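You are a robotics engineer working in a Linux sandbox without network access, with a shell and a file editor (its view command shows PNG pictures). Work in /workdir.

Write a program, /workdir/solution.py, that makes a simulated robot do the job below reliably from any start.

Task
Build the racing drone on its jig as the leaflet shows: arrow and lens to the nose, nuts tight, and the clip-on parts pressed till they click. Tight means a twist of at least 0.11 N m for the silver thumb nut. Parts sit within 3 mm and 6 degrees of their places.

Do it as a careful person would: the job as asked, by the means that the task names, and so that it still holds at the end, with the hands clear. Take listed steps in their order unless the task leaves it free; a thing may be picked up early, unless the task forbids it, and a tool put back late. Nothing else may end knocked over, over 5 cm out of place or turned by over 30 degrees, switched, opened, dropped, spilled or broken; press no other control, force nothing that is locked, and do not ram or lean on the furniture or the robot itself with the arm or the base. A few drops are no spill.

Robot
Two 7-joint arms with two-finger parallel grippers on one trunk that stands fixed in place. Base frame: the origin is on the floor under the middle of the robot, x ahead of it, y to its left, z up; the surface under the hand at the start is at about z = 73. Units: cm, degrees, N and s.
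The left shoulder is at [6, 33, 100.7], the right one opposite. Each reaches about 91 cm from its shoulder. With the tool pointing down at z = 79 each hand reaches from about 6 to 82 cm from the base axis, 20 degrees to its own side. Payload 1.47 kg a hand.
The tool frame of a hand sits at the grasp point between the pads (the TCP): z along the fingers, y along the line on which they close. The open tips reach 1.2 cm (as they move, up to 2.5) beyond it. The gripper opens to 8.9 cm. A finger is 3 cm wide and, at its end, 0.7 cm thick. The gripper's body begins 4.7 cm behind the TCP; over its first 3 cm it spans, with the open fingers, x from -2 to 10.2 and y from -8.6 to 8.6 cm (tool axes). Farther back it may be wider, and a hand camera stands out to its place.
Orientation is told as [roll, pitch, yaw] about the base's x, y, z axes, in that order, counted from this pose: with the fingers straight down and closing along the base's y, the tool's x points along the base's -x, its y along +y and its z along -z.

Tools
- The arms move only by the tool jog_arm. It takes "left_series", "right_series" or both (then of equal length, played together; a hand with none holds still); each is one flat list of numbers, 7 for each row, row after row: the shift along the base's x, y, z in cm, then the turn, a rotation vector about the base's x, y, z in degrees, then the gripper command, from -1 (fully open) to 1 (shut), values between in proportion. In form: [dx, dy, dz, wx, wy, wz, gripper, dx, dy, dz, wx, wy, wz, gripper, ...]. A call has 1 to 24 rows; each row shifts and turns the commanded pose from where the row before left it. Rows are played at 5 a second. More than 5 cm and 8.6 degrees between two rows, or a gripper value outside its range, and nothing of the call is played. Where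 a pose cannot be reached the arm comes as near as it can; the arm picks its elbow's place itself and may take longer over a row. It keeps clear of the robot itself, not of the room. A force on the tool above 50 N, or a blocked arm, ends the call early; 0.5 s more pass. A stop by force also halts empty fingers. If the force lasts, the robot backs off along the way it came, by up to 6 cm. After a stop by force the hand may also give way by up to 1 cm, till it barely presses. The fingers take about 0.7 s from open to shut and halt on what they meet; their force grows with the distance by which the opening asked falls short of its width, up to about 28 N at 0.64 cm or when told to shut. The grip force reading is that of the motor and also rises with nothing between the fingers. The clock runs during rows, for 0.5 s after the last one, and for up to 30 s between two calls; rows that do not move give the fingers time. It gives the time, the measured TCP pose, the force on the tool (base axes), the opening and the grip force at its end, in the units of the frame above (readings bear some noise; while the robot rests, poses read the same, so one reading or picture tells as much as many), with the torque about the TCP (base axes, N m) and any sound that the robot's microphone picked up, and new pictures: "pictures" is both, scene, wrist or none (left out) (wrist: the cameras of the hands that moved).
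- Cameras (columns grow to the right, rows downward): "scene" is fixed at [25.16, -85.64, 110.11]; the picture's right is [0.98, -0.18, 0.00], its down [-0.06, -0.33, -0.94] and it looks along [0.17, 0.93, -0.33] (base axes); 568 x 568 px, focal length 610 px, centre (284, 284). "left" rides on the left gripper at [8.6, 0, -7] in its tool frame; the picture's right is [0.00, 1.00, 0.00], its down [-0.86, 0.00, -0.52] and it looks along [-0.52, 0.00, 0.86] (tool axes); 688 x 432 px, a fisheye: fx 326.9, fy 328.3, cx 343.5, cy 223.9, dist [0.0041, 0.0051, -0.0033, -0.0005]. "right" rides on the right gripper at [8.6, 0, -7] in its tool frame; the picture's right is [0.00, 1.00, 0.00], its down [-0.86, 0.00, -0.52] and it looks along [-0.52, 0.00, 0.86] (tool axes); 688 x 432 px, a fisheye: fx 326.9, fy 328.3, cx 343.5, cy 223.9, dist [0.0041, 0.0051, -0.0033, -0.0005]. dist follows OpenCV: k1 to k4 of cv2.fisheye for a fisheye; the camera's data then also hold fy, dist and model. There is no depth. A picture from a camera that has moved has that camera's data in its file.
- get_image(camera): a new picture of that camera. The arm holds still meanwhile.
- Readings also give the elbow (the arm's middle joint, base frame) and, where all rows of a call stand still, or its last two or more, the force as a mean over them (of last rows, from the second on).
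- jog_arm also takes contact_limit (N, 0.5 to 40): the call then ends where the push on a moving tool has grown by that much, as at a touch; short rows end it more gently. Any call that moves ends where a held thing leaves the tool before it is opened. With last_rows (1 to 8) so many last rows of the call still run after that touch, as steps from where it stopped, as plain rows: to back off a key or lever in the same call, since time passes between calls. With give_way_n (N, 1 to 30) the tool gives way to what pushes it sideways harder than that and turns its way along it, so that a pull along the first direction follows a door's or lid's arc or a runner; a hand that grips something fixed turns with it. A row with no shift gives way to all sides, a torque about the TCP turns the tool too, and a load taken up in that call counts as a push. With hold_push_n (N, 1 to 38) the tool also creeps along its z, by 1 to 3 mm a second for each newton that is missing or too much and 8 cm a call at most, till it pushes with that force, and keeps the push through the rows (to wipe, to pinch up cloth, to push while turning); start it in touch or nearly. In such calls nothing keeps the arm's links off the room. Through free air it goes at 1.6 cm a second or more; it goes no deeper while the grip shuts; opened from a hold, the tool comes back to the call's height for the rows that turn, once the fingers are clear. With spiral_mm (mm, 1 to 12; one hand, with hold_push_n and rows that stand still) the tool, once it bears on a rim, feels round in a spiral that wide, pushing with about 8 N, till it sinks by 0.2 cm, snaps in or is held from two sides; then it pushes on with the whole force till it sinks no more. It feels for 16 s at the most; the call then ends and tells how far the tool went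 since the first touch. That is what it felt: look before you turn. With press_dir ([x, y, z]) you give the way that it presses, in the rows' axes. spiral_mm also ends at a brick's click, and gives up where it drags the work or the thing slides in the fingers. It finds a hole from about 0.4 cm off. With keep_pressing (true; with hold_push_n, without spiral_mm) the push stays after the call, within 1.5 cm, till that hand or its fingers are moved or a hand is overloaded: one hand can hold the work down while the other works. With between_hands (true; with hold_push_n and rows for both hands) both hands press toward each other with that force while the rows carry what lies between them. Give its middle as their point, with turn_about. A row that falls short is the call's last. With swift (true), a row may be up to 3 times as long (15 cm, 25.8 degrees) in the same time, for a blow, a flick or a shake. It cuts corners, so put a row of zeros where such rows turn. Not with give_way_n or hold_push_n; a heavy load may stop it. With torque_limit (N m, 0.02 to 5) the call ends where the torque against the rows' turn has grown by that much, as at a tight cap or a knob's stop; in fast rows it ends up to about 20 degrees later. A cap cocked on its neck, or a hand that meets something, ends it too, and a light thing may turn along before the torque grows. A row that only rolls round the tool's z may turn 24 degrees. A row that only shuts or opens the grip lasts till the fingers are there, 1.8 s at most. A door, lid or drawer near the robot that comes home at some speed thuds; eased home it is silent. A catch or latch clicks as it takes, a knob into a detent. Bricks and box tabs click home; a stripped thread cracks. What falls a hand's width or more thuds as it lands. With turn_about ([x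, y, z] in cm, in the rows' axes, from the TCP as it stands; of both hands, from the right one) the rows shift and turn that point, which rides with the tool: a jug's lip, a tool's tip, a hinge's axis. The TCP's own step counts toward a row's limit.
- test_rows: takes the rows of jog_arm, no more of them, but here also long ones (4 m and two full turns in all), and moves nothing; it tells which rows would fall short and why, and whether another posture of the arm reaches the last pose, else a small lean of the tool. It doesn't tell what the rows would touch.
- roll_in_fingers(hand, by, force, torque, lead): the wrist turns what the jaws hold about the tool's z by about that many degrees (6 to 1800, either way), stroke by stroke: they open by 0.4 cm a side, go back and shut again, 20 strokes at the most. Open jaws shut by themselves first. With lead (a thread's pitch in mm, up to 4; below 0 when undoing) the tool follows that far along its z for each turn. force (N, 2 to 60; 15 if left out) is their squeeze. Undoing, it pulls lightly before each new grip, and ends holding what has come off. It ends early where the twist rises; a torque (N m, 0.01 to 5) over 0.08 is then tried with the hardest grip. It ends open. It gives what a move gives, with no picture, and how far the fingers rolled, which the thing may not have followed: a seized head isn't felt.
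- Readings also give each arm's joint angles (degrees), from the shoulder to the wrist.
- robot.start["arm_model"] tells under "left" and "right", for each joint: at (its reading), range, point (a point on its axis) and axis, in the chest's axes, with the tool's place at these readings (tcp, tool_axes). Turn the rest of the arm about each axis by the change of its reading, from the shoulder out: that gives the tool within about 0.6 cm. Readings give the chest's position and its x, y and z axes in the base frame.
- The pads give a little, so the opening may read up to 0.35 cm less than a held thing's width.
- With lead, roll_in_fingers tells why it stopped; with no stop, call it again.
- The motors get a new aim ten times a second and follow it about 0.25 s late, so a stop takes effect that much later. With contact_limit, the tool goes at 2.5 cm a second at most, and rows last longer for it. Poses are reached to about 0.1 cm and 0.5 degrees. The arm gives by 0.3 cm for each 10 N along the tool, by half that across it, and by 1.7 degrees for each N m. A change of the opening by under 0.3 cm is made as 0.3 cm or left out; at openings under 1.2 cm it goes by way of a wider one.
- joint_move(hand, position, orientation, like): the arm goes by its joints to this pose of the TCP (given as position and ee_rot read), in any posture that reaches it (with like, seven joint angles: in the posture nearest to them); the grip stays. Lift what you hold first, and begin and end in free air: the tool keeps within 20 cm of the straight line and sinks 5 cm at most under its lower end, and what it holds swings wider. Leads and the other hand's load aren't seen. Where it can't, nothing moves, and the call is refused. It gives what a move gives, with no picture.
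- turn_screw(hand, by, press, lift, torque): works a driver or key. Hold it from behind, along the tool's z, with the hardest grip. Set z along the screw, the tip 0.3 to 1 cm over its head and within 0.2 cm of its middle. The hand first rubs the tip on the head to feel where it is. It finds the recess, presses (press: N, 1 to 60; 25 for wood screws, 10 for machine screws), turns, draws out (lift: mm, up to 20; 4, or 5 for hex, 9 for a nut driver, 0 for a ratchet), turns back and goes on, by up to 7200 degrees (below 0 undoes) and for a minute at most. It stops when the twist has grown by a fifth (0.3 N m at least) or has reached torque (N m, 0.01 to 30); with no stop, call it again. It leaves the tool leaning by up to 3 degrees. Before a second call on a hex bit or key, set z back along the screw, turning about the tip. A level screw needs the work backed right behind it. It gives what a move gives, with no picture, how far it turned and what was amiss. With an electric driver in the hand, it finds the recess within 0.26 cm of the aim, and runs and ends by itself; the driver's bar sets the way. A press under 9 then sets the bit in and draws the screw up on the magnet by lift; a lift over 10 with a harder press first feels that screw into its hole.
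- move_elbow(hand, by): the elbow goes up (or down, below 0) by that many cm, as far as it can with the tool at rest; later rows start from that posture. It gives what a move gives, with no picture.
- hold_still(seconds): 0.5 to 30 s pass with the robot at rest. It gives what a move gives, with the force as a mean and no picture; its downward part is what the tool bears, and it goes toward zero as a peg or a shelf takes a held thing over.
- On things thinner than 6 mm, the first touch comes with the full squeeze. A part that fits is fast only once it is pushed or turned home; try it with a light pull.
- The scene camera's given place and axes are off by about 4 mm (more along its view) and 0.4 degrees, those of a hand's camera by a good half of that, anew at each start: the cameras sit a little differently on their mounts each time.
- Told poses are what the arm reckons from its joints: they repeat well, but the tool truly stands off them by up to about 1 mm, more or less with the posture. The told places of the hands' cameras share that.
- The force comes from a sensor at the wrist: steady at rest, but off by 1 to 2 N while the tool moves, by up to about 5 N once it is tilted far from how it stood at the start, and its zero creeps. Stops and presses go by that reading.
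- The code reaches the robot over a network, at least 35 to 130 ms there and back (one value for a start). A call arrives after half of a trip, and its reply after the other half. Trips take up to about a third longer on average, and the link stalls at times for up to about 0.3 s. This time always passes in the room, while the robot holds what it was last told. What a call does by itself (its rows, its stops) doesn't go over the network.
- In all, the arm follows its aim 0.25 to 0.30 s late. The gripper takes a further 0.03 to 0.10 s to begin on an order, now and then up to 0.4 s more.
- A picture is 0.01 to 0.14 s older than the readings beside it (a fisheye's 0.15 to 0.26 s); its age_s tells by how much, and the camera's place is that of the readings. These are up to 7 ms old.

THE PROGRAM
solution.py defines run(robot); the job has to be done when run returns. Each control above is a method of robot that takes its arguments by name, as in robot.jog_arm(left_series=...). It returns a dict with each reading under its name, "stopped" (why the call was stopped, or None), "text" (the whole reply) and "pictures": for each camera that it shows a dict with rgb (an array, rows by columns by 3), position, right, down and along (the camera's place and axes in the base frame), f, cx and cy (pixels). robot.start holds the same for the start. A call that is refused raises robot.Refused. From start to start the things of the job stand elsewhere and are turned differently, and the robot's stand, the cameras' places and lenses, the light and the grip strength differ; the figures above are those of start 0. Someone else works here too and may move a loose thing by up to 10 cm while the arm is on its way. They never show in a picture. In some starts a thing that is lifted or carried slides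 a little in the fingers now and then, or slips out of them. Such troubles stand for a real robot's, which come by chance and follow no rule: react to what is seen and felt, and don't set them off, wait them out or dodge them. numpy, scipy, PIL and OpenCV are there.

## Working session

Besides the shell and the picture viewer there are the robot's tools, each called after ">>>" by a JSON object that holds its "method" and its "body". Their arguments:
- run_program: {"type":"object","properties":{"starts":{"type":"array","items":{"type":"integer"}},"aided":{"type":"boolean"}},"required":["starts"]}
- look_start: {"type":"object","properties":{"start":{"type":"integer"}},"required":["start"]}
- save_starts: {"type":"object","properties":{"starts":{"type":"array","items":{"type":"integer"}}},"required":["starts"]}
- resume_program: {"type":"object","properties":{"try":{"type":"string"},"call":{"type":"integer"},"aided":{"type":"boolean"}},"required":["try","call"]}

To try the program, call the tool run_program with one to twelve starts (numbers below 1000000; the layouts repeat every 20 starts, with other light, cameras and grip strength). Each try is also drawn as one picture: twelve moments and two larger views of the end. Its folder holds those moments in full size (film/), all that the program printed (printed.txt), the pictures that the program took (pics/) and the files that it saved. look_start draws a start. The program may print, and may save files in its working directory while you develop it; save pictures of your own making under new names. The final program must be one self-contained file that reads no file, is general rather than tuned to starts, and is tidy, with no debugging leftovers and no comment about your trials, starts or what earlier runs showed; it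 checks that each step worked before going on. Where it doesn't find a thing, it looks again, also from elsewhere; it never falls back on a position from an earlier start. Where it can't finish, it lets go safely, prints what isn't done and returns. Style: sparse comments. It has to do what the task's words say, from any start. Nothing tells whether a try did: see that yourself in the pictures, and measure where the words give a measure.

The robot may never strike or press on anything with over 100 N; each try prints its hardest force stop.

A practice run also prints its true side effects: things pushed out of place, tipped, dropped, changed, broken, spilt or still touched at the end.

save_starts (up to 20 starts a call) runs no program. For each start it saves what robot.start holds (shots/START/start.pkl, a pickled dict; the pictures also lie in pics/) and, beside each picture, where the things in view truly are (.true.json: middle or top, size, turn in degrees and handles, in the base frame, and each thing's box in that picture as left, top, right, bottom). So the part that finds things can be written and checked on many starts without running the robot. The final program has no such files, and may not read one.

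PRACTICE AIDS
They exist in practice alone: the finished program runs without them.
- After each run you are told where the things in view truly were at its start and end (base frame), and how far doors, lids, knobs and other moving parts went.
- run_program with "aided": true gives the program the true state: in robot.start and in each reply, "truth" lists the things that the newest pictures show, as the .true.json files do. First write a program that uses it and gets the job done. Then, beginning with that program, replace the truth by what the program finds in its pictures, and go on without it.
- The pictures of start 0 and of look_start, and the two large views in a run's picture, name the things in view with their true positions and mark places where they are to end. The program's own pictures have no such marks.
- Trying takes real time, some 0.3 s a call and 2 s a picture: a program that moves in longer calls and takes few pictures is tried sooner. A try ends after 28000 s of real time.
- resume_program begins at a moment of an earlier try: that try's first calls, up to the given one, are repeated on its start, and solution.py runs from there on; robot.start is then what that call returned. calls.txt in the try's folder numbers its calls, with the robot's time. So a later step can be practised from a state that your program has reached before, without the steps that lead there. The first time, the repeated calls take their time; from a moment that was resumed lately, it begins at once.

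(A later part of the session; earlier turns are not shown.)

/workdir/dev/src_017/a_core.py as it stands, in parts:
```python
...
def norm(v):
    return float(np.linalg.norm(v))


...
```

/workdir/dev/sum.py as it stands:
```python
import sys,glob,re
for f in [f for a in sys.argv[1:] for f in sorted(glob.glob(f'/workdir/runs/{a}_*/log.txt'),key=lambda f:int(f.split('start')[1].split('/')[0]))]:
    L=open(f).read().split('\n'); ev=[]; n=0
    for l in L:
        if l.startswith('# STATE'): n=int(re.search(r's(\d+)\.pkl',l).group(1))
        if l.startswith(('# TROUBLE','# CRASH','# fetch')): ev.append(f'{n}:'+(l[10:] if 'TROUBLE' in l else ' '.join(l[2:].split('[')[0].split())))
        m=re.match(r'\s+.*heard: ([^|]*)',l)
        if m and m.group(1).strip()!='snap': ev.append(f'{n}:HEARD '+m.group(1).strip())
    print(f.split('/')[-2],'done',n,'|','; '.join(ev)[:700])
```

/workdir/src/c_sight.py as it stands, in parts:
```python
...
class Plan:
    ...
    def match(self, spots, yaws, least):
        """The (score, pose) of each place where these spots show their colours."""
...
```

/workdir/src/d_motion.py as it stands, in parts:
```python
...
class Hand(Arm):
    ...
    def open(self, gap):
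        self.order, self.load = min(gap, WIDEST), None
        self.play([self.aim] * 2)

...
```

View /tmp/v.png

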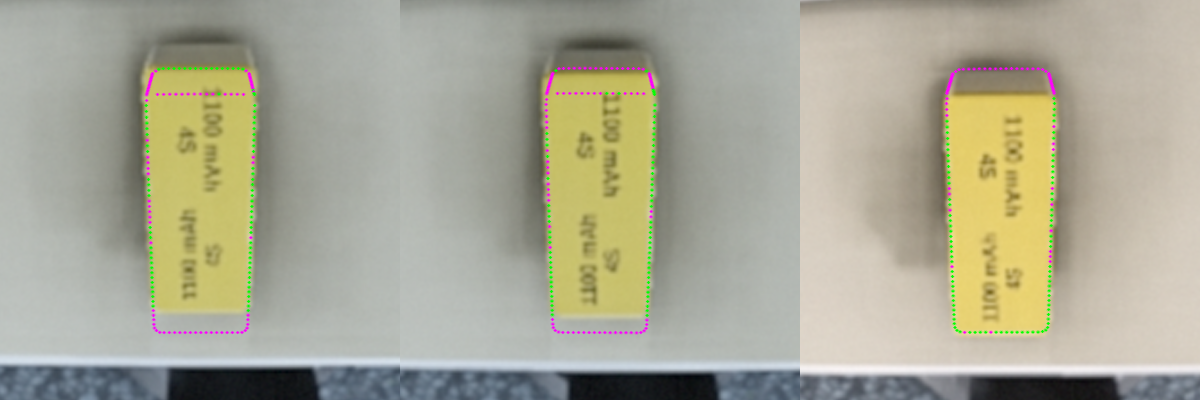

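```bash
cd /workdir
python - <<'E'
import re,glob,numpy as np
R=[]
for f in glob.glob('/workdir/runs/018_*/log.txt'):
    for l in open(f):
        m=re.match(r"\d+ (\w+) jog_arm .*'hold_push_n': (\d+), 'press_dir': \[0, 0, -1\]\} -> \[([^\]]*)\] \[([^\]]*)\] F\[([^\]]*)\]",l)
        if m and int(m.group(2))>=24:
            p,e,F=[np.array(m.group(k).split(),float) for k in (3,4,5)]
            if max(abs(e[0]),abs(e[1]))>5: continue
            d=p[:2]-[6,33 if m.group(1)=='left' else -33]; r=np.linalg.norm(d); d/=r
            R.append((r,F[:2]@d/F[2],(F[1]*d[0]-F[0]*d[1])/F[2]))
R=np.array(R)
for a in range(30,75,6):
    k=(R[:,0]>=a)&(R[:,0]<a+6)
    if k.any(): print(a,k.sum(),R[k,1:].mean(0).round(2),R[k,1:].std(0).round(2))
E
python dev/st.py 018 | grep -v "^   " | cut -c1-420; python dev/st.py 018 | grep "chk\|near" | cut -c1-22 | paste - - | tr '\n' ';'
```

```text
36 7 [-0.37 -0.02] [0.07 0.04]
42 6 [-0.42 -0.01] [0.02 0.03]
48 10 [-0.48 -0.  ] [0.09 0.05]
54 12 [-0.5 -0. ] [0.04 0.05]
60 9 [-0.53  0.01] [0.04 0.03]
66 7 [-0.56  0.01] [0.05 0.05]
blue arm -0.01 0.02 0.01 0.04 0.07 -0.01 0.02 0.03 -0.02 0.01 0.03 0.04 -0.02 0.06 0.03 0.05 0.04 0.05 0.05 0.02
red arm 0.04 0.04 0.01 0.03 0.09 0.05 0.01 -0.0 -0.0 0.02 0.03 -0.0 0.0 0.04 -0.01 0.04 0.02 0.07 -0.0 0.01
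clamp plate -0.0 0.02 -0.04 -0.0 0.0 -0.02 -0.02 0.01 0.02 0.01
speed board -0.0 0.02 0.05 0.03 0.01 0.02 0.02 0.04 0.02 0.04
flight board 0.07 0.07 0.07  0.04 0.02 0.03 0.07 0.04 0.02 0.05
antenna 0.39/0.13 0.45/0.12 0.5/0.35 0.38/0.43/0.45/0.47/0.49/0.52/0.5 0.41/0.37 0.13 0.3 0.28 0.49/0.14 0.23 0.21
camera pod 0.35/0.4/0.45/0.47/0.35/0.46/0.47 0.11 0.41/0.49/0.51/0.41/0.47/0.5/0.55 0.15 0.41/0.41/0.55/0.42/0.52/0.48/0.5 0.2 0.14 0.14 0.13 0.14 0.59/0.6/0.49/0.52/0.56/0.59/0.57 0.17 0.34
deck -0.07 0.03 -0.0 -0.01 -0.01 -0.01 0.01 -0.0 -0.0
nut 0.5 0.53 0.52 0.55 0.52 0.51 0.57 0.53 0.49  0.52 0.51 0.51 0.48 0.55  1.15/0.52 0.55 0.6 0.61 0.54 0.52 0.59 0.51 0.54 0.56 0.48 0.53 0.83 0.53 0.49 0.92/0.5 0.49
battery 0.35 0.44/0.17 0.41/0.27 0.27   0.22 0.14 0.14
blue propeller 0.21 0.73/0.16 0.25 0.61/0.21 0.29 0.21 0.26 0.64/0.2 0.31 0.71/0.12 0.3 0.19
red propeller 0.21 0.63/0.17 0.21 0.61/0.86/0.27 0.24 0.31 0.19 0.15 0.36 0.61/0.79/0.23 0.21 0.27
   chk sup 0.54..0.67 	   near sup 0.61..0.81;   chk sup 0.49..0.67 	   near sup 0.65..0.88;   chk sup 0.42..0.70 	   near sup 0.67..0.95;   chk sup 0.47..0.64 	   near sup 0.48..0.64;   chk sup 0.55..0.77 	   near sup 0.56..0.78;   chk sup 0.67..0.77 	   near sup 0.55..0.86;   chk sup 0.32..0.55 	   near sup 0.48..0.94;   chk sup 0.36..0.54 	   near sup 0.51..0.65;   chk sup 0.59..0.98 	   near sup 0.18..0.98;   chk sup 0.61..0.80 	   near sup 0.17..0.71;   chk sup 0.63..0.82 	   near sup 0.66..0.87;   chk sup 0.63..0.83 	   near sup 0.60..0.84;
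```

```bash
cd /workdir && grep -h -B3 -A3 "^# pressed [23][43] 1" runs/018_start5/log.txt | grep -v "^#\|heard" | cut -c1-170 | sed "s/'press_dir': \[0, 0, -1\]//; s/jog_arm//" | head -24; grep -h -A1 spiral_mm runs/018_start*/log.txt | grep -o "stopped in row.*" | cut -d: -f2- | sort | uniq -c
```

```text
239 right  {'right_series': 12, 'hold_push_n': 24, } -> [42.8   8.05 78.15] [  -0.5   -0.4 -180. ] F[-8.6 -8.6 23.8] M[-0.23  0.14 -0.03] ga
240 right  {'right_series': 2} -> [42.8   8.04 78.16] [  -0.5   -0.4 -179.9] F[-0.1 -0.3 -0.2] M[0.03 0.   0.01] gap 3.20 
241 right  {'right_series': 5} -> [42.79  7.9  84.76] [  -0.5   -0.4 -179.9] F[-0.2 -0.1 -0.3] M[0.01 0.   0.  ] gap 3.20 
242 right  {'right_series': 2} -> [42.79  7.91 84.76] [  -0.5   -0.4 -179.9] F[-0.2 -0.2 -0.4] M[0.01 0.   0.  ] gap 8.84 
--
361 left  {'left_series': 12, 'hold_push_n': 24, } -> [48.72  7.92 82.66] [  0.1   0.8 179.8] F[-5.8  4.5 21.4] M[0.08 0.44 0.1 ] gap 2.89 
362 left  {'left_series': 2} -> [48.68  7.94 82.66] [  0.1   0.7 179.8] F[0.  0.3 1.5] M[-0.06  0.    0.  ] gap 3.52 
363 left  {'left_series': 3} -> [48.63  7.97 84.87] [  0.2   1.  179.8] F[0.5 0.1 1.3] M[-0.05  0.07  0.  ] gap 3.52 
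364 left  {'left_series': 2} -> [48.63  7.96 84.87] [  0.2   1.  179.8] F[0.4 0.  1.5] M[-0.02  0.06  0.  ] gap 8.84 
--
381 right  {'right_series': 12, 'hold_push_n': 24, } -> [40.58  0.09 80.32] [  -0.1    0.5 -164.5] F[-6.7 -7.8 23.7] M[-0.22  0.23  0.01] ga
382 right  {'right_series': 2} -> [40.55  0.08 80.36] [  -0.1    0.4 -164.5] F[0.3 0.4 0.4] M[0.01 0.05 0.01] gap 1.96 
383 right  {'right_series': 4} -> [40.51  0.02 84.89] [  -0.1    0.4 -164.5] F[ 0.  -0.1 -0.5] M[0.01 0.04 0.  ] gap 2.00 
384 right  {'right_series': 2} -> [40.51  0.01 84.89] [  -0.1    0.4 -164.5] F[-0.1  0.  -0.5] M[0.   0.02 0.01] gap 8.88 
--
401 left  {'left_series': 12, 'hold_push_n': 33, } -> [56.76  0.1  80.31] [ -0.1  -0.1 135.8] F[-15.3  10.8  33.1] M[ 0.14  0.39 -0.05] gap 
402 left  {'left_series': 2} -> [56.76  0.09 80.37] [ -0.1   0.  135.8] F[1.  0.1 2.9] M[-0.07  0.06  0.  ] gap 1.96 
403 left  {'left_series': 4} -> [56.76  0.19 84.22] [ -0.1  -0.1 135.8] F[0.3 0.4 1.6] M[-0.07  0.05  0.  ] gap 1.96 
404 left  {'left_series': 2} -> [56.76  0.17 84.18] [  0.3   0.  135.9] F[0.2 0.4 1.3] M[-0.08  0.03 -0.01] gap 8.88 
--
426 right  {'right_series': 12, 'hold_push_n': 33, } -> [56.35 16.19 80.29] [ -0.3   0.1 165.7] F[-13.5 -13.5  32.8] M[-0.32  0.45  0.05] ga
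427 right  {'right_series': 2} -> [56.31 16.17 80.36] [ -0.3  -0.1 165.7] F[-0.4 -0.5  0.9] M[0.02 0.03 0.  ] gap 2.00 
428 right  {'right_series': 4} -> [56.36 16.08 83.52] [  0.2  -0.1 165.7] F[ 0.   0.1 -0.8] M[-0.02  0.04  0.01] gap 2.00 
429 right  {'right_series': 2} -> [56.36 16.07 83.48] [  0.2  -0.1 165.7] F[ 0.2  0.1 -0.8] M[-0.02  0.05  0.01] gap 8.88 
      1  it sank and bears again, or is held from two sides; the commanded pose is now the measured one
```

```bash
cd /workdir && wc -l src/*.py && cat src/f_task.py
```

```text
  401 src/a_core.py
  228 src/b_parts.py
  222 src/c_sight.py
  205 src/d_motion.py
   82 src/e_plan.py
  559 src/f_task.py
 1697 total


# ---------------------------------------------------------------- the job

LOOSE = [0.5, 0.5, 0.5, 1, 1, 3]
HIGH, CLEAR = 14.0, 9.5
NUT_TORQUE, NUT_PITCH = 0.16, 0.8


class Bench:
    def __init__(self, robot):
        self.readings = dict(robot.start)
        self.hands = [Hand(robot, self.readings, side) for side in ('left', 'right')]
        self.active = None
        self.level = 73.0
        self.table = self.jig = None
        self.loose, self.built, self.fixed, self.tried = [], [], [], []
        self.steps = leaflet_steps()

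    # ------------------------------------------------------------ getting about

    def park(self, hand):
        return pose([22, 60 * np.sign(hand.shoulder[1]), self.level + 36], tool(180))

    def use(self, hand):
        if self.active not in (None, hand):
            self.swing(self.active, self.park(self.active))
        self.active = hand

    def height(self, T, bulk):
        return carry(T, bulk)[:, 2].min() - self.level

    def raised(self, T, bulk, height=CLEAR):
        """The pose, or the nearest above it at which all of the bulk is this high over the table."""
        return shifted(T, Z * max(0.0, height - self.height(T, bulk)))

    def leaflet_room(self, T, bulk):
        return 9.0 if self.table is None else self.table.leaflet.clearance(carry(T, bulk)).min()

    def route(self, hand, start, goal, bulk, height=CLEAR):
        """Up, across and down to the goal, round or over the leaflet."""
        up, over = self.raised(start, bulk, height), self.raised(goal, bulk, height)
        back = [shifted(T, -heading(hand.bearing(T)) * max(hand.distance(T) - 40, 0)) for T in (up, over)]
        high = [self.raised(T, bulk, height + 24) for T in (up, over)]
        for via in ([], back[:1], back[1:], back, high):
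            stops = [up] + via + [over]
            across = [self.raised(T, bulk, height) for a, b in zip(stops, stops[1:]) for T in hand.path(a, b)]
            if all(self.leaflet_room(T, bulk) > 2.0 for T in across[:-1]):
                break
        poses = hand.path(start, up) + [up] if up[2, 3] > start[2, 3] + 0.3 else []
        return poses + across + ([over] + hand.path(over, goal) if over[2, 3] > goal[2, 3] + 0.01 else [])

    def travel(self, hand, goal, height=CLEAR):
        if not hand.follow(self.route(hand, hand.aim, goal, hand.bulk(), height), rest=2):
            raise Trouble('the arm was stopped on its way')

    def swing(self, hand, goal):
        """Takes the empty hand to a pose high over the table, by its joints where that way is clear."""
        self.use(hand)
        bulk = hand.bulk()
        if self.height(hand.T, bulk) < HIGH - 0.7:
            hand.go(self.raised(hand.aim, bulk, HIGH))
        first, last = hand.read('joint angles'), hand.posture(goal)
        way = [] if last is None else [hand.forward(q)[0] for q in np.linspace(first, last, 14)]
        if way and all(self.leaflet_room(T, bulk) > 3 and self.height(T, bulk) > 11 for T in way):
            if hand.jump(goal):
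                return
        self.travel(hand, goal, HIGH)

    def look_down(self, hand, spot, height):
        """A picture with the spot well in view, clear of the fingers."""
        for yaw, pitch in ((180, 15), (180, 31), (135, 15), (225, 15), (90, 15), (270, 15)):
            R = tool(yaw, pitch)
            T = pose(np.r_[spot[:2], self.level + height] - R @ CAMERA, R)
            if hand.posture(T) is not None and hand.distance(T) > 17:
                self.swing(hand, T)
                return hand.look()
        return None

    def nearest(self, spot):
        return min(self.hands, key=lambda hand: norm((hand.shoulder - spot)[:2]))

    # ------------------------------------------------------------ looking

    def screens(self, view, things=(), load=None):
        out = [(fingers(view.gap), view.tcp, 0.12)] + [(t.kind.shape, t.T, 0.08) for t in things]
        return out + ([(load.kind.shape, view.tcp @ load.T, 0.12)] if load else [])

    def match(self, shape, view, guess, sigma, spans, screens=()):
        """Fits the shape after a search that reaches as far as spans along and about the guess's axes."""
        start, spans = guess, np.array(spans, float)
        for scale, width in ((1.0, 2.5), (0.25, 1.2)):
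            outline = Outline(view, shape, start, screens, 250)
            if len(outline.points):
                start = nudged(start, search([outline], np.c_[spans, spans / ([7] * 3 + [4] * 3)] * scale, width))
        return Fit(shape, [view], guess, sigma, lambda _: screens, start)

    def find_jig(self):
        for x, y in ((52, 8), (40, 8), (64, 8), (52, 30), (52, -15)):
            view = self.look_down(self.nearest(np.array([x, y, 0])), (x, y), 42)
            found = sightings([view], self.level, [JIG]) if view else []
            if found and found[0].score > 0.4:
                self.jig = Thing(JIG, self.match(JIG.shape, view, found[0].T, [1, 1, 0.02, 0.01, 0.01, 5],
                                                 flat(0.8, 6), self.screens(view)).T)
                return
        raise Trouble('the jig is not to be seen')

    def feel_table(self, hand):
        """The table's height beside the jig, as this arm reckons it."""
        space = self.table.space(self.others(None))
        places = np.dstack([self.table.xy, np.full(space.shape, self.level)])[::4, ::4][space[::4, ::4] > 3]
        hand.order, bulk = 1.5, hand.bulk(1.5)
        tried = []
        for place in sorted(places, key=lambda p: norm(p - self.jig.place) + 0.3 * hand.distance(pose(p))):
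            T = self.raised(pose(place, tool(hand.bearing(pose(place)) + 180)), bulk, 0)
            if any(norm(place - p) < 6 for p in tried) or self.room(hand, T, 1.5, self.others(None)) < 1:
                continue
            self.swing(hand, self.raised(T, bulk, HIGH))
            hand.go(shifted(T, Z * 4.5))
            touched = hand.lower(6, [4, 4.5, 5, 5.5], 3)
            level = self.level + self.height(hand.T, hand.bulk())
            hand.go(self.raised(T, bulk, HIGH))
            tried.append(place)
            if (touched and level < self.level + 0.3) or len(tried) > 2:
                return level
        return self.level

    def calibrate(self, hand):
        """Finds how the camera sits on the hand, from the jig seen from several sides and from its own fingers."""
        jig = pose([*self.jig.place[:2], self.feel_table(hand)], yaw_of(self.jig.T))
        hand.open(WIDEST)
        views = []
        for twist, pitch in ((-135, 0), (-70, 20), (0, 0), (0, 40), (70, 20), (135, 0)):
            R = tool(hand.bearing(jig) + 180 + twist, pitch)
            T = pose(carry(jig, [0, 0, 2]) - R @ (CAMERA + 23 * rot(Y * 10) @ SIGHT), R)
            T = self.raised(T, hand.bulk(), HIGH)
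            if hand.reaches(T) and self.leaflet_room(T, hand.bulk()) > 2:
                self.swing(hand, T)
                views.append(hand.look())
        hand.jig, told = jig, hand.mount
        for reach in (0.8, 0.2):
            fits = [(v, self.match(JIG.shape, v, hand.jig, LOOSE, flat(reach, 2), self.screens(v)), None, [0.04, 0.06])
                    for v in views]
            fits += [(v, self.match(fingers(v.gap), v, v.tcp, [0.1] * 3 + [0.3] * 3, flat(0.15, 0)), v.tcp, [0.07, 0.2])
                     for v in views if reach < 0.5]
            terms = [(v.tcp @ told, inv(v.cam) @ fit.T, known,
                      np.linalg.inv(np.linalg.cholesky(fit.cov + np.diag(np.repeat(noise, 3) ** 2))))
                     for v, fit, known, noise in fits if fit.support > 0.45]

            def misses(x):
                return np.hstack([weight @ offset(nudged(cam, x[:6]) @ seen, nudged(jig, x[6:]) if at is None else at)
                                  for cam, seen, at, weight in terms] + [x / ([0.3] * 6 + [1, 1, 0.02, 0.03, 0.03, 2])])

            x = least_squares(misses, np.zeros(12), loss='soft_l1', diff_step=1e-4).x
            hand.mount, hand.jig = nudged(told, x[:6]), nudged(jig, x[6:] * [1, 1, 1, 0, 0, 1])
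            self.note('cal', hand.side, len(terms), x[:6], hand.jig[:3, 3], jig[2, 3].round(2), np.sqrt(np.mean(misses(x) ** 2)).round(2))

    def survey(self):
        """Looks over the whole table, and from other places too if that doesn't show all the parts still to go in."""
        wanted = Counter(step.kind.name for step in self.steps if step.part is None)
        kinds = [kind for name in wanted for kind in rests(name)]
        views, found = [], []
        rounds = ([(11, -36), (-13, -36), (-13, -12), (11, -12), (11, 12), (-13, 12), (-13, 36), (11, 36)],
                  [(0, 46), (18, 24), (-2, 24), (-20, 24), (-20, 0), (19, 0), (18, -24), (-2, -24), (-20, -24), (0, -46)])
        for spots, height in zip(rounds, (42, 34)):
            spots = carry(self.jig.T, np.c_[spots, np.zeros(len(spots))])
            new = [self.look_down(self.nearest(spot), spot, height) for spot in spots]
            new = [view for view in new if view]
            views += new
            if self.table is None:
                self.table = Table(views, self.level, self.jig.T)
            self.table.update(views)
            found = sorted(found + sightings(new, self.level, kinds), key=lambda t: -t.score)
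            self.loose = self.table.sort_out(found, wanted, [self.jig] + self.built)
            if sum(thing.score > 0.5 for thing in self.loose) == sum(wanted.values()):
                break
        for thing in self.loose:
            self.refine(thing.view, thing, 0.8)
        self.note('survey', len(self.loose), 'of', sum(wanted.values()), len(views))

    def start(self):
        for hand in self.hands:
            hand.open(WIDEST)
            if not hand.jump(self.park(hand)):
                self.travel(hand, self.park(hand))
        self.find_jig()
        self.survey()
        for hand in self.hands[::-1]:
            self.calibrate(hand)
        self.jig.T = nudged(self.hands[0].jig, offset(self.hands[0].jig, self.hands[1].jig) / 2)
        self.level = self.table.level = self.jig.T[2, 3]
        for thing in self.loose:
            thing.T = shifted(thing.T, Z * (self.level - thing.place[2]))
            self.refine(thing.view, thing, 0.5)

    # ------------------------------------------------------------ choosing a grip

    def effort(self, hand, T):
        return max(abs(hand.distance(T) - 46) - 12, 0) / 6 + max(abs(hand.twist(T)) - 100, 0) / 25

    def room(self, hand, T, gap, things):
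        """The fingers' clearance at this pose; below 0 if the hand can't get there."""
        bulk = hand.bulk(gap)
        if not (hand.reaches(T) and hand.reaches(self.raised(T, bulk))) or self.leaflet_room(T, bulk) < 1.0:
            return -1.0
        if self.height(T, BODY.corners) < 1.0:
            return -1.0
        tips, body = hand_clearance(T, gap, things)
        return tips if body > 0.5 else -1.0

    def others(self, thing):
        return [t for t in self.loose + self.fixed + self.built + [self.jig] if t is not thing]

    def pick_cost(self, hand, thing, grip):
        """How awkward it is to take the thing with this grip; None if that can't be done."""
        tries = sum(h is hand and g is grip and norm(place - thing.place) < 2 for h, g, place in self.tried)
        room = self.room(hand, thing.lying @ grip.T, grip.width + 1.0, self.others(thing))
        return None if room < 0.1 or tries > 1 else 4 * max(0.8 - room, 0) + tries

    def overhang(self, thing, T):
        """What it costs that the thing, at this pose, reaches out over parts that are still to be picked up."""
        points = carry(T, thing.kind.shape.cloud)[:, None, :2]
        gaps = [np.linalg.norm(points - t.cloud[:, :2], axis=-1).min() for t in self.loose
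                if t is not thing and norm(t.place - T[:3, 3]) < t.kind.radius + thing.kind.radius + 4]
        return 3 * max(0, 3 - min(gaps, default=3))

    def choose(self, thing, step):
        """The easiest (cost, hand, grip, goal) that takes the thing straight to its place, or None."""
        base = step.host.part.T if step.host else self.jig.T
        options, overhangs = [], [self.overhang(thing, base @ goal) for goal in step.goals]
        for hand in self.hands:
            for grip in (g for g in GRIPS[thing.kind] if g.builds):
                pick = thing.lying @ grip.T
                for goal, overhang in zip(step.goals, overhangs):
                    put = base @ goal @ inv(thing.kind.lies) @ grip.T
                    cost = self.effort(hand, pick) + self.effort(hand, put) + abs(grip.pitch) / 3 + overhang
                    options.append((cost + abs(hand.twist(pick) - hand.twist(put)) / 300, hand, grip, goal, put))
        best, extra = None, {}
        for cost, hand, grip, goal, put in sorted(options, key=lambda o: o[0]):
            if best and cost >= best[0]:
                break
            if (hand, grip) not in extra:
                extra[hand, grip] = self.pick_cost(hand, thing, grip)
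            if extra[hand, grip] is None or (best and cost + extra[hand, grip] >= best[0]):
                continue
            if self.room(hand, put, grip.width + 0.4, self.built + [self.jig]) > -0.3:
                best = cost + extra[hand, grip], hand, grip, goal
        return best

    def clearing(self, hand, load, width, step, but=None):
        """A pose on the bare table at which the hand can set its load down, and from which it can go in."""
        kind, others = rests(load.kind.name)[0], self.others(but)
        space = self.table.space(others)
        places = np.dstack([self.table.xy, np.full(space.shape, self.level)])[::8, ::8][space[::8, ::8] > 2.5]
        middle = kind.lying_shape.cloud.mean(0) * [1, 1, 0]
        costs = [abs(hand.distance(pose(p)) - 46) + 0.6 * norm(p - self.jig.place) for p in places]
        tried, spare = [], None
        for place in places[np.argsort(costs)]:
            if len(tried) > 25 or any(norm(place - p) < 5 for p in tried):
                continue
            things = [Thing(kind, pose(place, float(yaw)) @ pose(-middle) @ kind.lies) for yaw in range(0, 360, 45)]
            things = [t for t in things if space[tuple(self.table.cells(t.cloud).T)].min() > 1.5
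                      and self.table.leaflet.clearance(t.cloud).min() > 3]
            tried += [place] if things else []
            options = []
            for thing in things:
                T = thing.T @ inv(load.T)
                if self.room(hand, T, width + 1.0, others) > 0.5:
                    spare = spare or thing
                    choice = self.choose(thing, step)
                    options += [(choice[0] + self.effort(hand, T), thing)] if choice else []
            if options:
                return min(options, key=lambda o: o[0])[1]
        return spare

    # ------------------------------------------------------------ taking a part

    def spot(self, view, thing, reach=4.0):
        """Updates a loose thing's pose from a close view; tells whether it is still there."""
        plan = Plan([view], self.level, thing.place, thing.kind.radius + reach + 1, 0.12)
        options, was = [], yaw_of(thing.lying)
        for kind in rests(thing.kind.name):
            found = [t for t in plan.find(kind, 0.25) if norm(t.place - thing.place) < reach]
            if found:
                best = max(found, key=lambda t: t.score - 0.1 * norm(t.place - thing.place))
                best.T = pose(best.place, was + wrap(yaw_of(best.lying) - was, kind.period)) @ kind.lies
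                options.append((self.refine(view, best, 0.5), best))
        support, best = max(options, key=lambda o: o[0], default=(0, thing))
        thing.kind, thing.T = best.kind, best.T
        return support > 0.3

    def refine(self, view, thing, reach):
        """Fits a lying thing's edges to the view; returns the share of them that match."""
        kind = thing.kind
        fit = self.match(kind.lying_shape, view, thing.lying, [reach, reach, 0.03, 0.1, 0.1, 6],
                         flat(reach, 0 if kind is NUT else 8), self.screens(view))
        self.note('spot', thing, fit, thing.score)
        if fit.support > 0.3:
            thing.T = pose(fit.T[:3, 3], yaw_of(fit.T)) @ kind.lies
        return fit.support

    def note(self, *args):
        pass

    def pick(self, hand, thing, grip, target):
        """Takes the thing to bring it to the target pose; returns False if a close look calls for another plan."""
        planned = Thing(thing.kind, thing.T)
        try:
            self.swing(hand, self.raised(thing.lying @ grip.T, hand.bulk(WIDEST), HIGH))
        except Trouble:
            self.tried += [(hand, grip, thing.place)] * 2
            raise
        if hand.gap < WIDEST - 0.3:
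            hand.open(WIDEST)
        if not self.spot(hand.look(), thing):
            raise Trouble(f'the {thing.kind.name} is no longer where it was')
        change = offset(planned.lying, thing.lying)
        if thing.kind is not planned.kind or norm(change[:3]) > 1.0 or abs(change[5]) > 15:
            return False
        self.tried.append((hand, grip, thing.place))
        T = thing.lying @ grip.T
        hand.order = gap = min(grip.width + 1.0, WIDEST)
        bulk = hand.bulk(gap)
        loaded = np.vstack([bulk, carry(inv(T), thing.cloud)])
        if not hand.can_follow(hand.path(hand.aim, T) + self.route(hand, T, target @ inv(thing.T) @ T, loaded)):
            self.tried.append(self.tried[-1])
            return False
        if not hand.settle(self.raised(T, bulk, 4.2), within=0.1):
            raise Trouble('the hand met something')
        floor, rise = shifted(T, -Z * self.height(T, bulk)), 0.0
        if min(hand_clearance(floor, gap, self.others(None))) > 0.05:
            depth = hand.aim[2, 3] - floor[2, 3]
            hand.lower(depth + 0.45, [depth], 3)
            rise = hand.T[2, 3] - floor[2, 3]
            self.note('touch', hand, rise, offset(floor, hand.T))
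            if rise > 0.3:
                raise Trouble('the fingers met something')
        elif hand.lower(hand.aim[2, 3] - T[2, 3], [], 3):
            raise Trouble('the fingers met something')
        hand.go(shifted(T, Z * rise))
        load = Thing(thing.kind, inv(shifted(hand.T, -Z * rise)) @ thing.T)
        hand.shut()
        self.note('grip', hand, load.T, inv(grip.T) @ thing.kind.lies)
        if abs(hand.gap - grip.width) > 0.25 or self.see_load(hand.look(), load) > 0.5:
            raise Trouble(f'the grip on the {thing.kind.name} is amiss')
        self.loose.remove(thing)
        self.table.vacate(thing)
        if thing.kind is CLAMP_ON_BLOCK:
            self.fixed = [Thing(BLOCK, thing.lying)]
        hand.load, hand.width, load.home = load, grip.width, thing
        return True

    def see_load(self, view, load):
        """Finds how the part sits in the fingers now; returns by about how many cm that has changed."""
        middle = pose((0, 0, tip_reach(view.gap) - 0.5))
        shape = Shape().add(load.kind.shape, inv(middle) @ load.T)
        guess, screens = view.tcp @ middle, self.screens(view)
        near = self.match(shape, view, guess, [0.12, 0.1, 0.04, 0.5, 0.6, 1.5], flat(0.3, 1.5), screens)
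        wide = self.match(shape, view, guess, [0.6, 0.1, 0.6, 0.7, 8, 1.5], [1.0, 0, 1.0, 0, 12, 0], screens)
        self.note('load', near, offset(guess, near.T), wide, offset(guess, wide.T))
        fit = wide if wide.support > near.support + 0.22 else near
        if fit.support < 0.25:
            return 9.0
        load.T = inv(view.tcp) @ fit.T @ inv(middle) @ load.T
        change = offset(guess, fit.T)
        return norm(change[[0, 2]]) + abs(change[4]) / 25

    def put_down(self, hand, thing):
        """Sets the load down on the table, where it is to lie as this thing."""
        T = thing.T @ inv(hand.load.T)
        T = shifted(T, Z * max(0.0, -self.height(T, hand.bulk())))
        self.travel(hand, shifted(T, Z * 4))
        hand.lower(5.0, [4], 4)
        if hand.T[2, 3] > T[2, 3] + 0.9:
            self.table.bare &= ~self.table.footprint([thing])
            raise Trouble('something is in the way on the table')
        self.let_go(hand)
        self.loose.append(thing)

    def let_go(self, hand):
        hand.open(max(hand.gap, hand.width) + 0.6 if hand.order == 0 else hand.gap)
        hand.go(self.raised(hand.aim, hand.bulk(), CLEAR + 1), rest=2)
        hand.open(WIDEST)

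    def fetch(self, thing, step):
        """Moves a thing that can't go straight in to a better place; tells whether there was a way to."""
        holds = [(self.effort(hand, thing.lying @ grip.T) + abs(grip.pitch) / 5, hand, grip)
                 for hand in self.hands for grip in GRIPS[thing.kind]]
        holds = [(cost, self.pick_cost(hand, thing, grip), hand, grip) for cost, hand, grip in holds]
        holds = sorted((h for h in holds if h[1] is not None), key=lambda h: h[0] + h[1])
        for _, _, hand, grip in holds[:3]:
            moved = self.clearing(hand, Thing(thing.kind, inv(grip.T) @ thing.kind.lies), grip.width, step, thing)
            if moved:
                self.note('fetch', thing.kind.name, hand.side, grip.pitch, thing.place, moved.place, yaw_of(moved.lying))
                if self.pick(hand, thing, grip, moved.T):
                    self.put_down(hand, moved)
                return True
        return False

    # ------------------------------------------------------------ putting a part in

    def see_base(self, hand, view, step):
        """The pose of the jig or part that takes this step's part, as this view shows it."""
        jig = self.match(JIG.shape, view, hand.jig, [0.12, 0.12, 0.08, 0.12, 0.12, 0.2], flat(0.2, 0),
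                         self.screens(view, self.built, hand.load))
        self.note('jig', jig, offset(hand.jig, jig.T))
        if step.host is None:
            return jig.T
        host = step.host.part
        guess = jig.T @ inv(self.jig.T) @ host.T
        fit = self.match(host.kind.shape, view, guess, [0.06, 0.06, 0.03, 0.3, 0.3, 0.6], flat(0.15, 0),
                         self.screens(view, [t for t in self.built if t is not host], hand.load))
        self.note('host', fit, offset(guess, fit.T))
        return fit.T

    def insert(self, hand, step, goal):
        """Lowers the held part over its post or into its socket and presses it home; returns its place as seen."""
        entry, name = step.entries[0], step.kind.name
        seat = (hand.jig @ inv(self.jig.T) @ step.host.part.T if step.host else hand.jig) @ goal

        def over(height):
            return seat @ pose((0, 0, height)) @ inv(hand.load.T)

        def left():
            return carry(inv(seat) @ hand.T, hand.load.T[:3, 3])[2]

        hover = entry + max(2.0, norm(split_turn(over(0))[1]) / 6)
        self.travel(hand, over(hover))
        for ahead, aside in ((0, 0), (1, 0), (-1, 0), (0, 1), (0, -1), (2, 0), (-2, 0)):
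            view = hand.look()
            slide = self.see_load(view, hand.load)
            if slide > (0.18 if step.regrips < 2 else 5):
                step.regrips += 1
                raise Trouble(f'the {name} has slid in the fingers')
            seat = self.see_base(hand, view, step) @ goal
            across = hand.T[:3, 1] * [1, 1, 0]
            hand.settle(shifted(over(entry + 0.5), 0.13 * (ahead * np.cross(across, Z) + aside * across)),
                        hand.load.T[:3, 3])
            self.note('aligned', offset(seat, hand.T @ hand.load.T))
            clicks, start = hand.clicks, left()
            hand.lower(start + 0.45, [start - z for z in step.entries + [step.stop]], 5)
            self.note('lowered', offset(seat, hand.T @ hand.load.T), hand.force)
            if step.stop + 0.2 < left() < entry - 0.3:
                hand.press(10, spiral_mm=3)
                self.note('felt', offset(seat, hand.T @ hand.load.T), hand.force)
                if left() > step.stop + 0.15:
                    hand.lower(left() + 0.45, [left() - step.stop], 8)
            if left() < step.stop + 0.2:
                for force in (15, 24, 33, 38) if step.clips else ():
                    if hand.clicks == clicks:
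                        hand.press(force)
                        self.note('pressed', force, hand.clicks - clicks, offset(seat, hand.T @ hand.load.T))
                if not step.clips or hand.clicks > clicks:
                    return seat
            hand.go(shifted(hand.aim, Z * (entry + 0.6 - left())))
            hand.go(over(hover), rest=2)
        raise Trouble(f"the {name} won't go on")

    def screw(self, hand):
        """Runs the nut down its thread, until it twice won't turn under more than the twist that is asked for."""
        hand.load, rolled, stops = None, 0.0, 0
        while stops < 2 and rolled < 4000:
            reply = hand.call('roll_in_fingers', hand=hand.side, by=60 if stops else 1800, force=15,
                              torque=NUT_TORQUE, lead=NUT_PITCH)
            hand.aim, hand.order = hand.T, hand.gap
            rolled += max(reply.get('fingers rolled', 0), 30)
            stops = stops + 1 if 'twist' in (reply['stopped'] or '') else 0
        self.note('rolled', rolled)
        return stops == 2

    def is_in_place(self, hand, kind, seat):
        for turn in (0, 60, -60):
            if turn:
                T = self.raised(pose(seat[:3, 3], rot(Z * turn) @ tool(hand.bearing(seat) + 180)), hand.bulk(), HIGH)
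                self.travel(hand, T)
            view = hand.look()
            fit = self.match(kind.shape, view, seat, [0.3, 0.3, 0.2, 1, 1, 3], flat(0.5, 4), self.screens(view, self.built))
            miss = offset(seat, fit.T)
            self.note('check', fit, miss)
            if fit.support > 0.3 and norm(miss[:3]) < 0.4 and abs(miss[5]) < 6:
                return True
        return False

    def install(self, step):
        """Puts one of the step's parts in, or else moves one to a place from which that can be done."""
        name = step.kind.name
        things = sorted((t for t in self.loose if t.kind.name == name), key=lambda t: norm(t.place - self.jig.place))
        for thing in things:
            choice = self.choose(thing, step)
            if choice:
                break
        else:
            if not any(self.fetch(thing, step) for thing in things):
                raise Trouble(f'no {name} is within reach')
            return
        _, hand, grip, goal = choice
        self.note('step', name, hand.side, grip.pitch)
        target = (step.host.part.T if step.host else self.jig.T) @ goal
        if not self.pick(hand, thing, grip, target):
            return
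        seat = self.insert(hand, step, goal)
        fast = step.kind is not NUT or self.screw(hand)
        self.let_go(hand)
        if not (self.is_in_place(hand, step.kind, seat) and fast):
            raise Trouble(f"the {name} doesn't sit as it should")
        step.part = Thing(step.kind, target)
        self.built.append(step.part)

    def set_aside(self, hand, step):
        """Puts a held part back on the table; tells whether it lies at a known place again."""
        for _ in range(3):
            if not hand.load:
                break
            place, hand.load.home = hand.load.home or self.clearing(hand, hand.load, hand.width, step), None
            try:
                if place:
                    self.put_down(hand, place)
                    return True
            except Trouble as trouble:
                print(trouble)
        if hand.load:
            hand.lower(self.height(hand.T, hand.bulk()) + 1, [], 4)
        self.let_go(hand)
        return False

    def complete(self, step):
        self.tried = []
        for _ in range(14):
            try:
                self.install(step)
            except Trouble as trouble:
                print(trouble)
                self.note('TROUBLE', trouble)
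                if not self.set_aside(self.active, step):
                    self.survey()
            if step.part:
                return
        raise Trouble(f'the {step.kind.name} could not be put in')

    def finish(self):
        if self.active:
            self.let_go(self.active)
            self.swing(self.active, self.park(self.active))


def run(robot):
    bench = Bench(robot)
    try:
        bench.start()
        for step in bench.steps:
            bench.complete(step)
    except (Trouble, robot.Refused) as trouble:
        print(trouble)
    try:
        bench.finish()
    except (Trouble, robot.Refused) as trouble:
        print(trouble)
    missing = [step.kind.name for step in bench.steps if step.part is None]
    print('Not done: ' + ', '.join(missing) if missing else 'The drone is built.')
```

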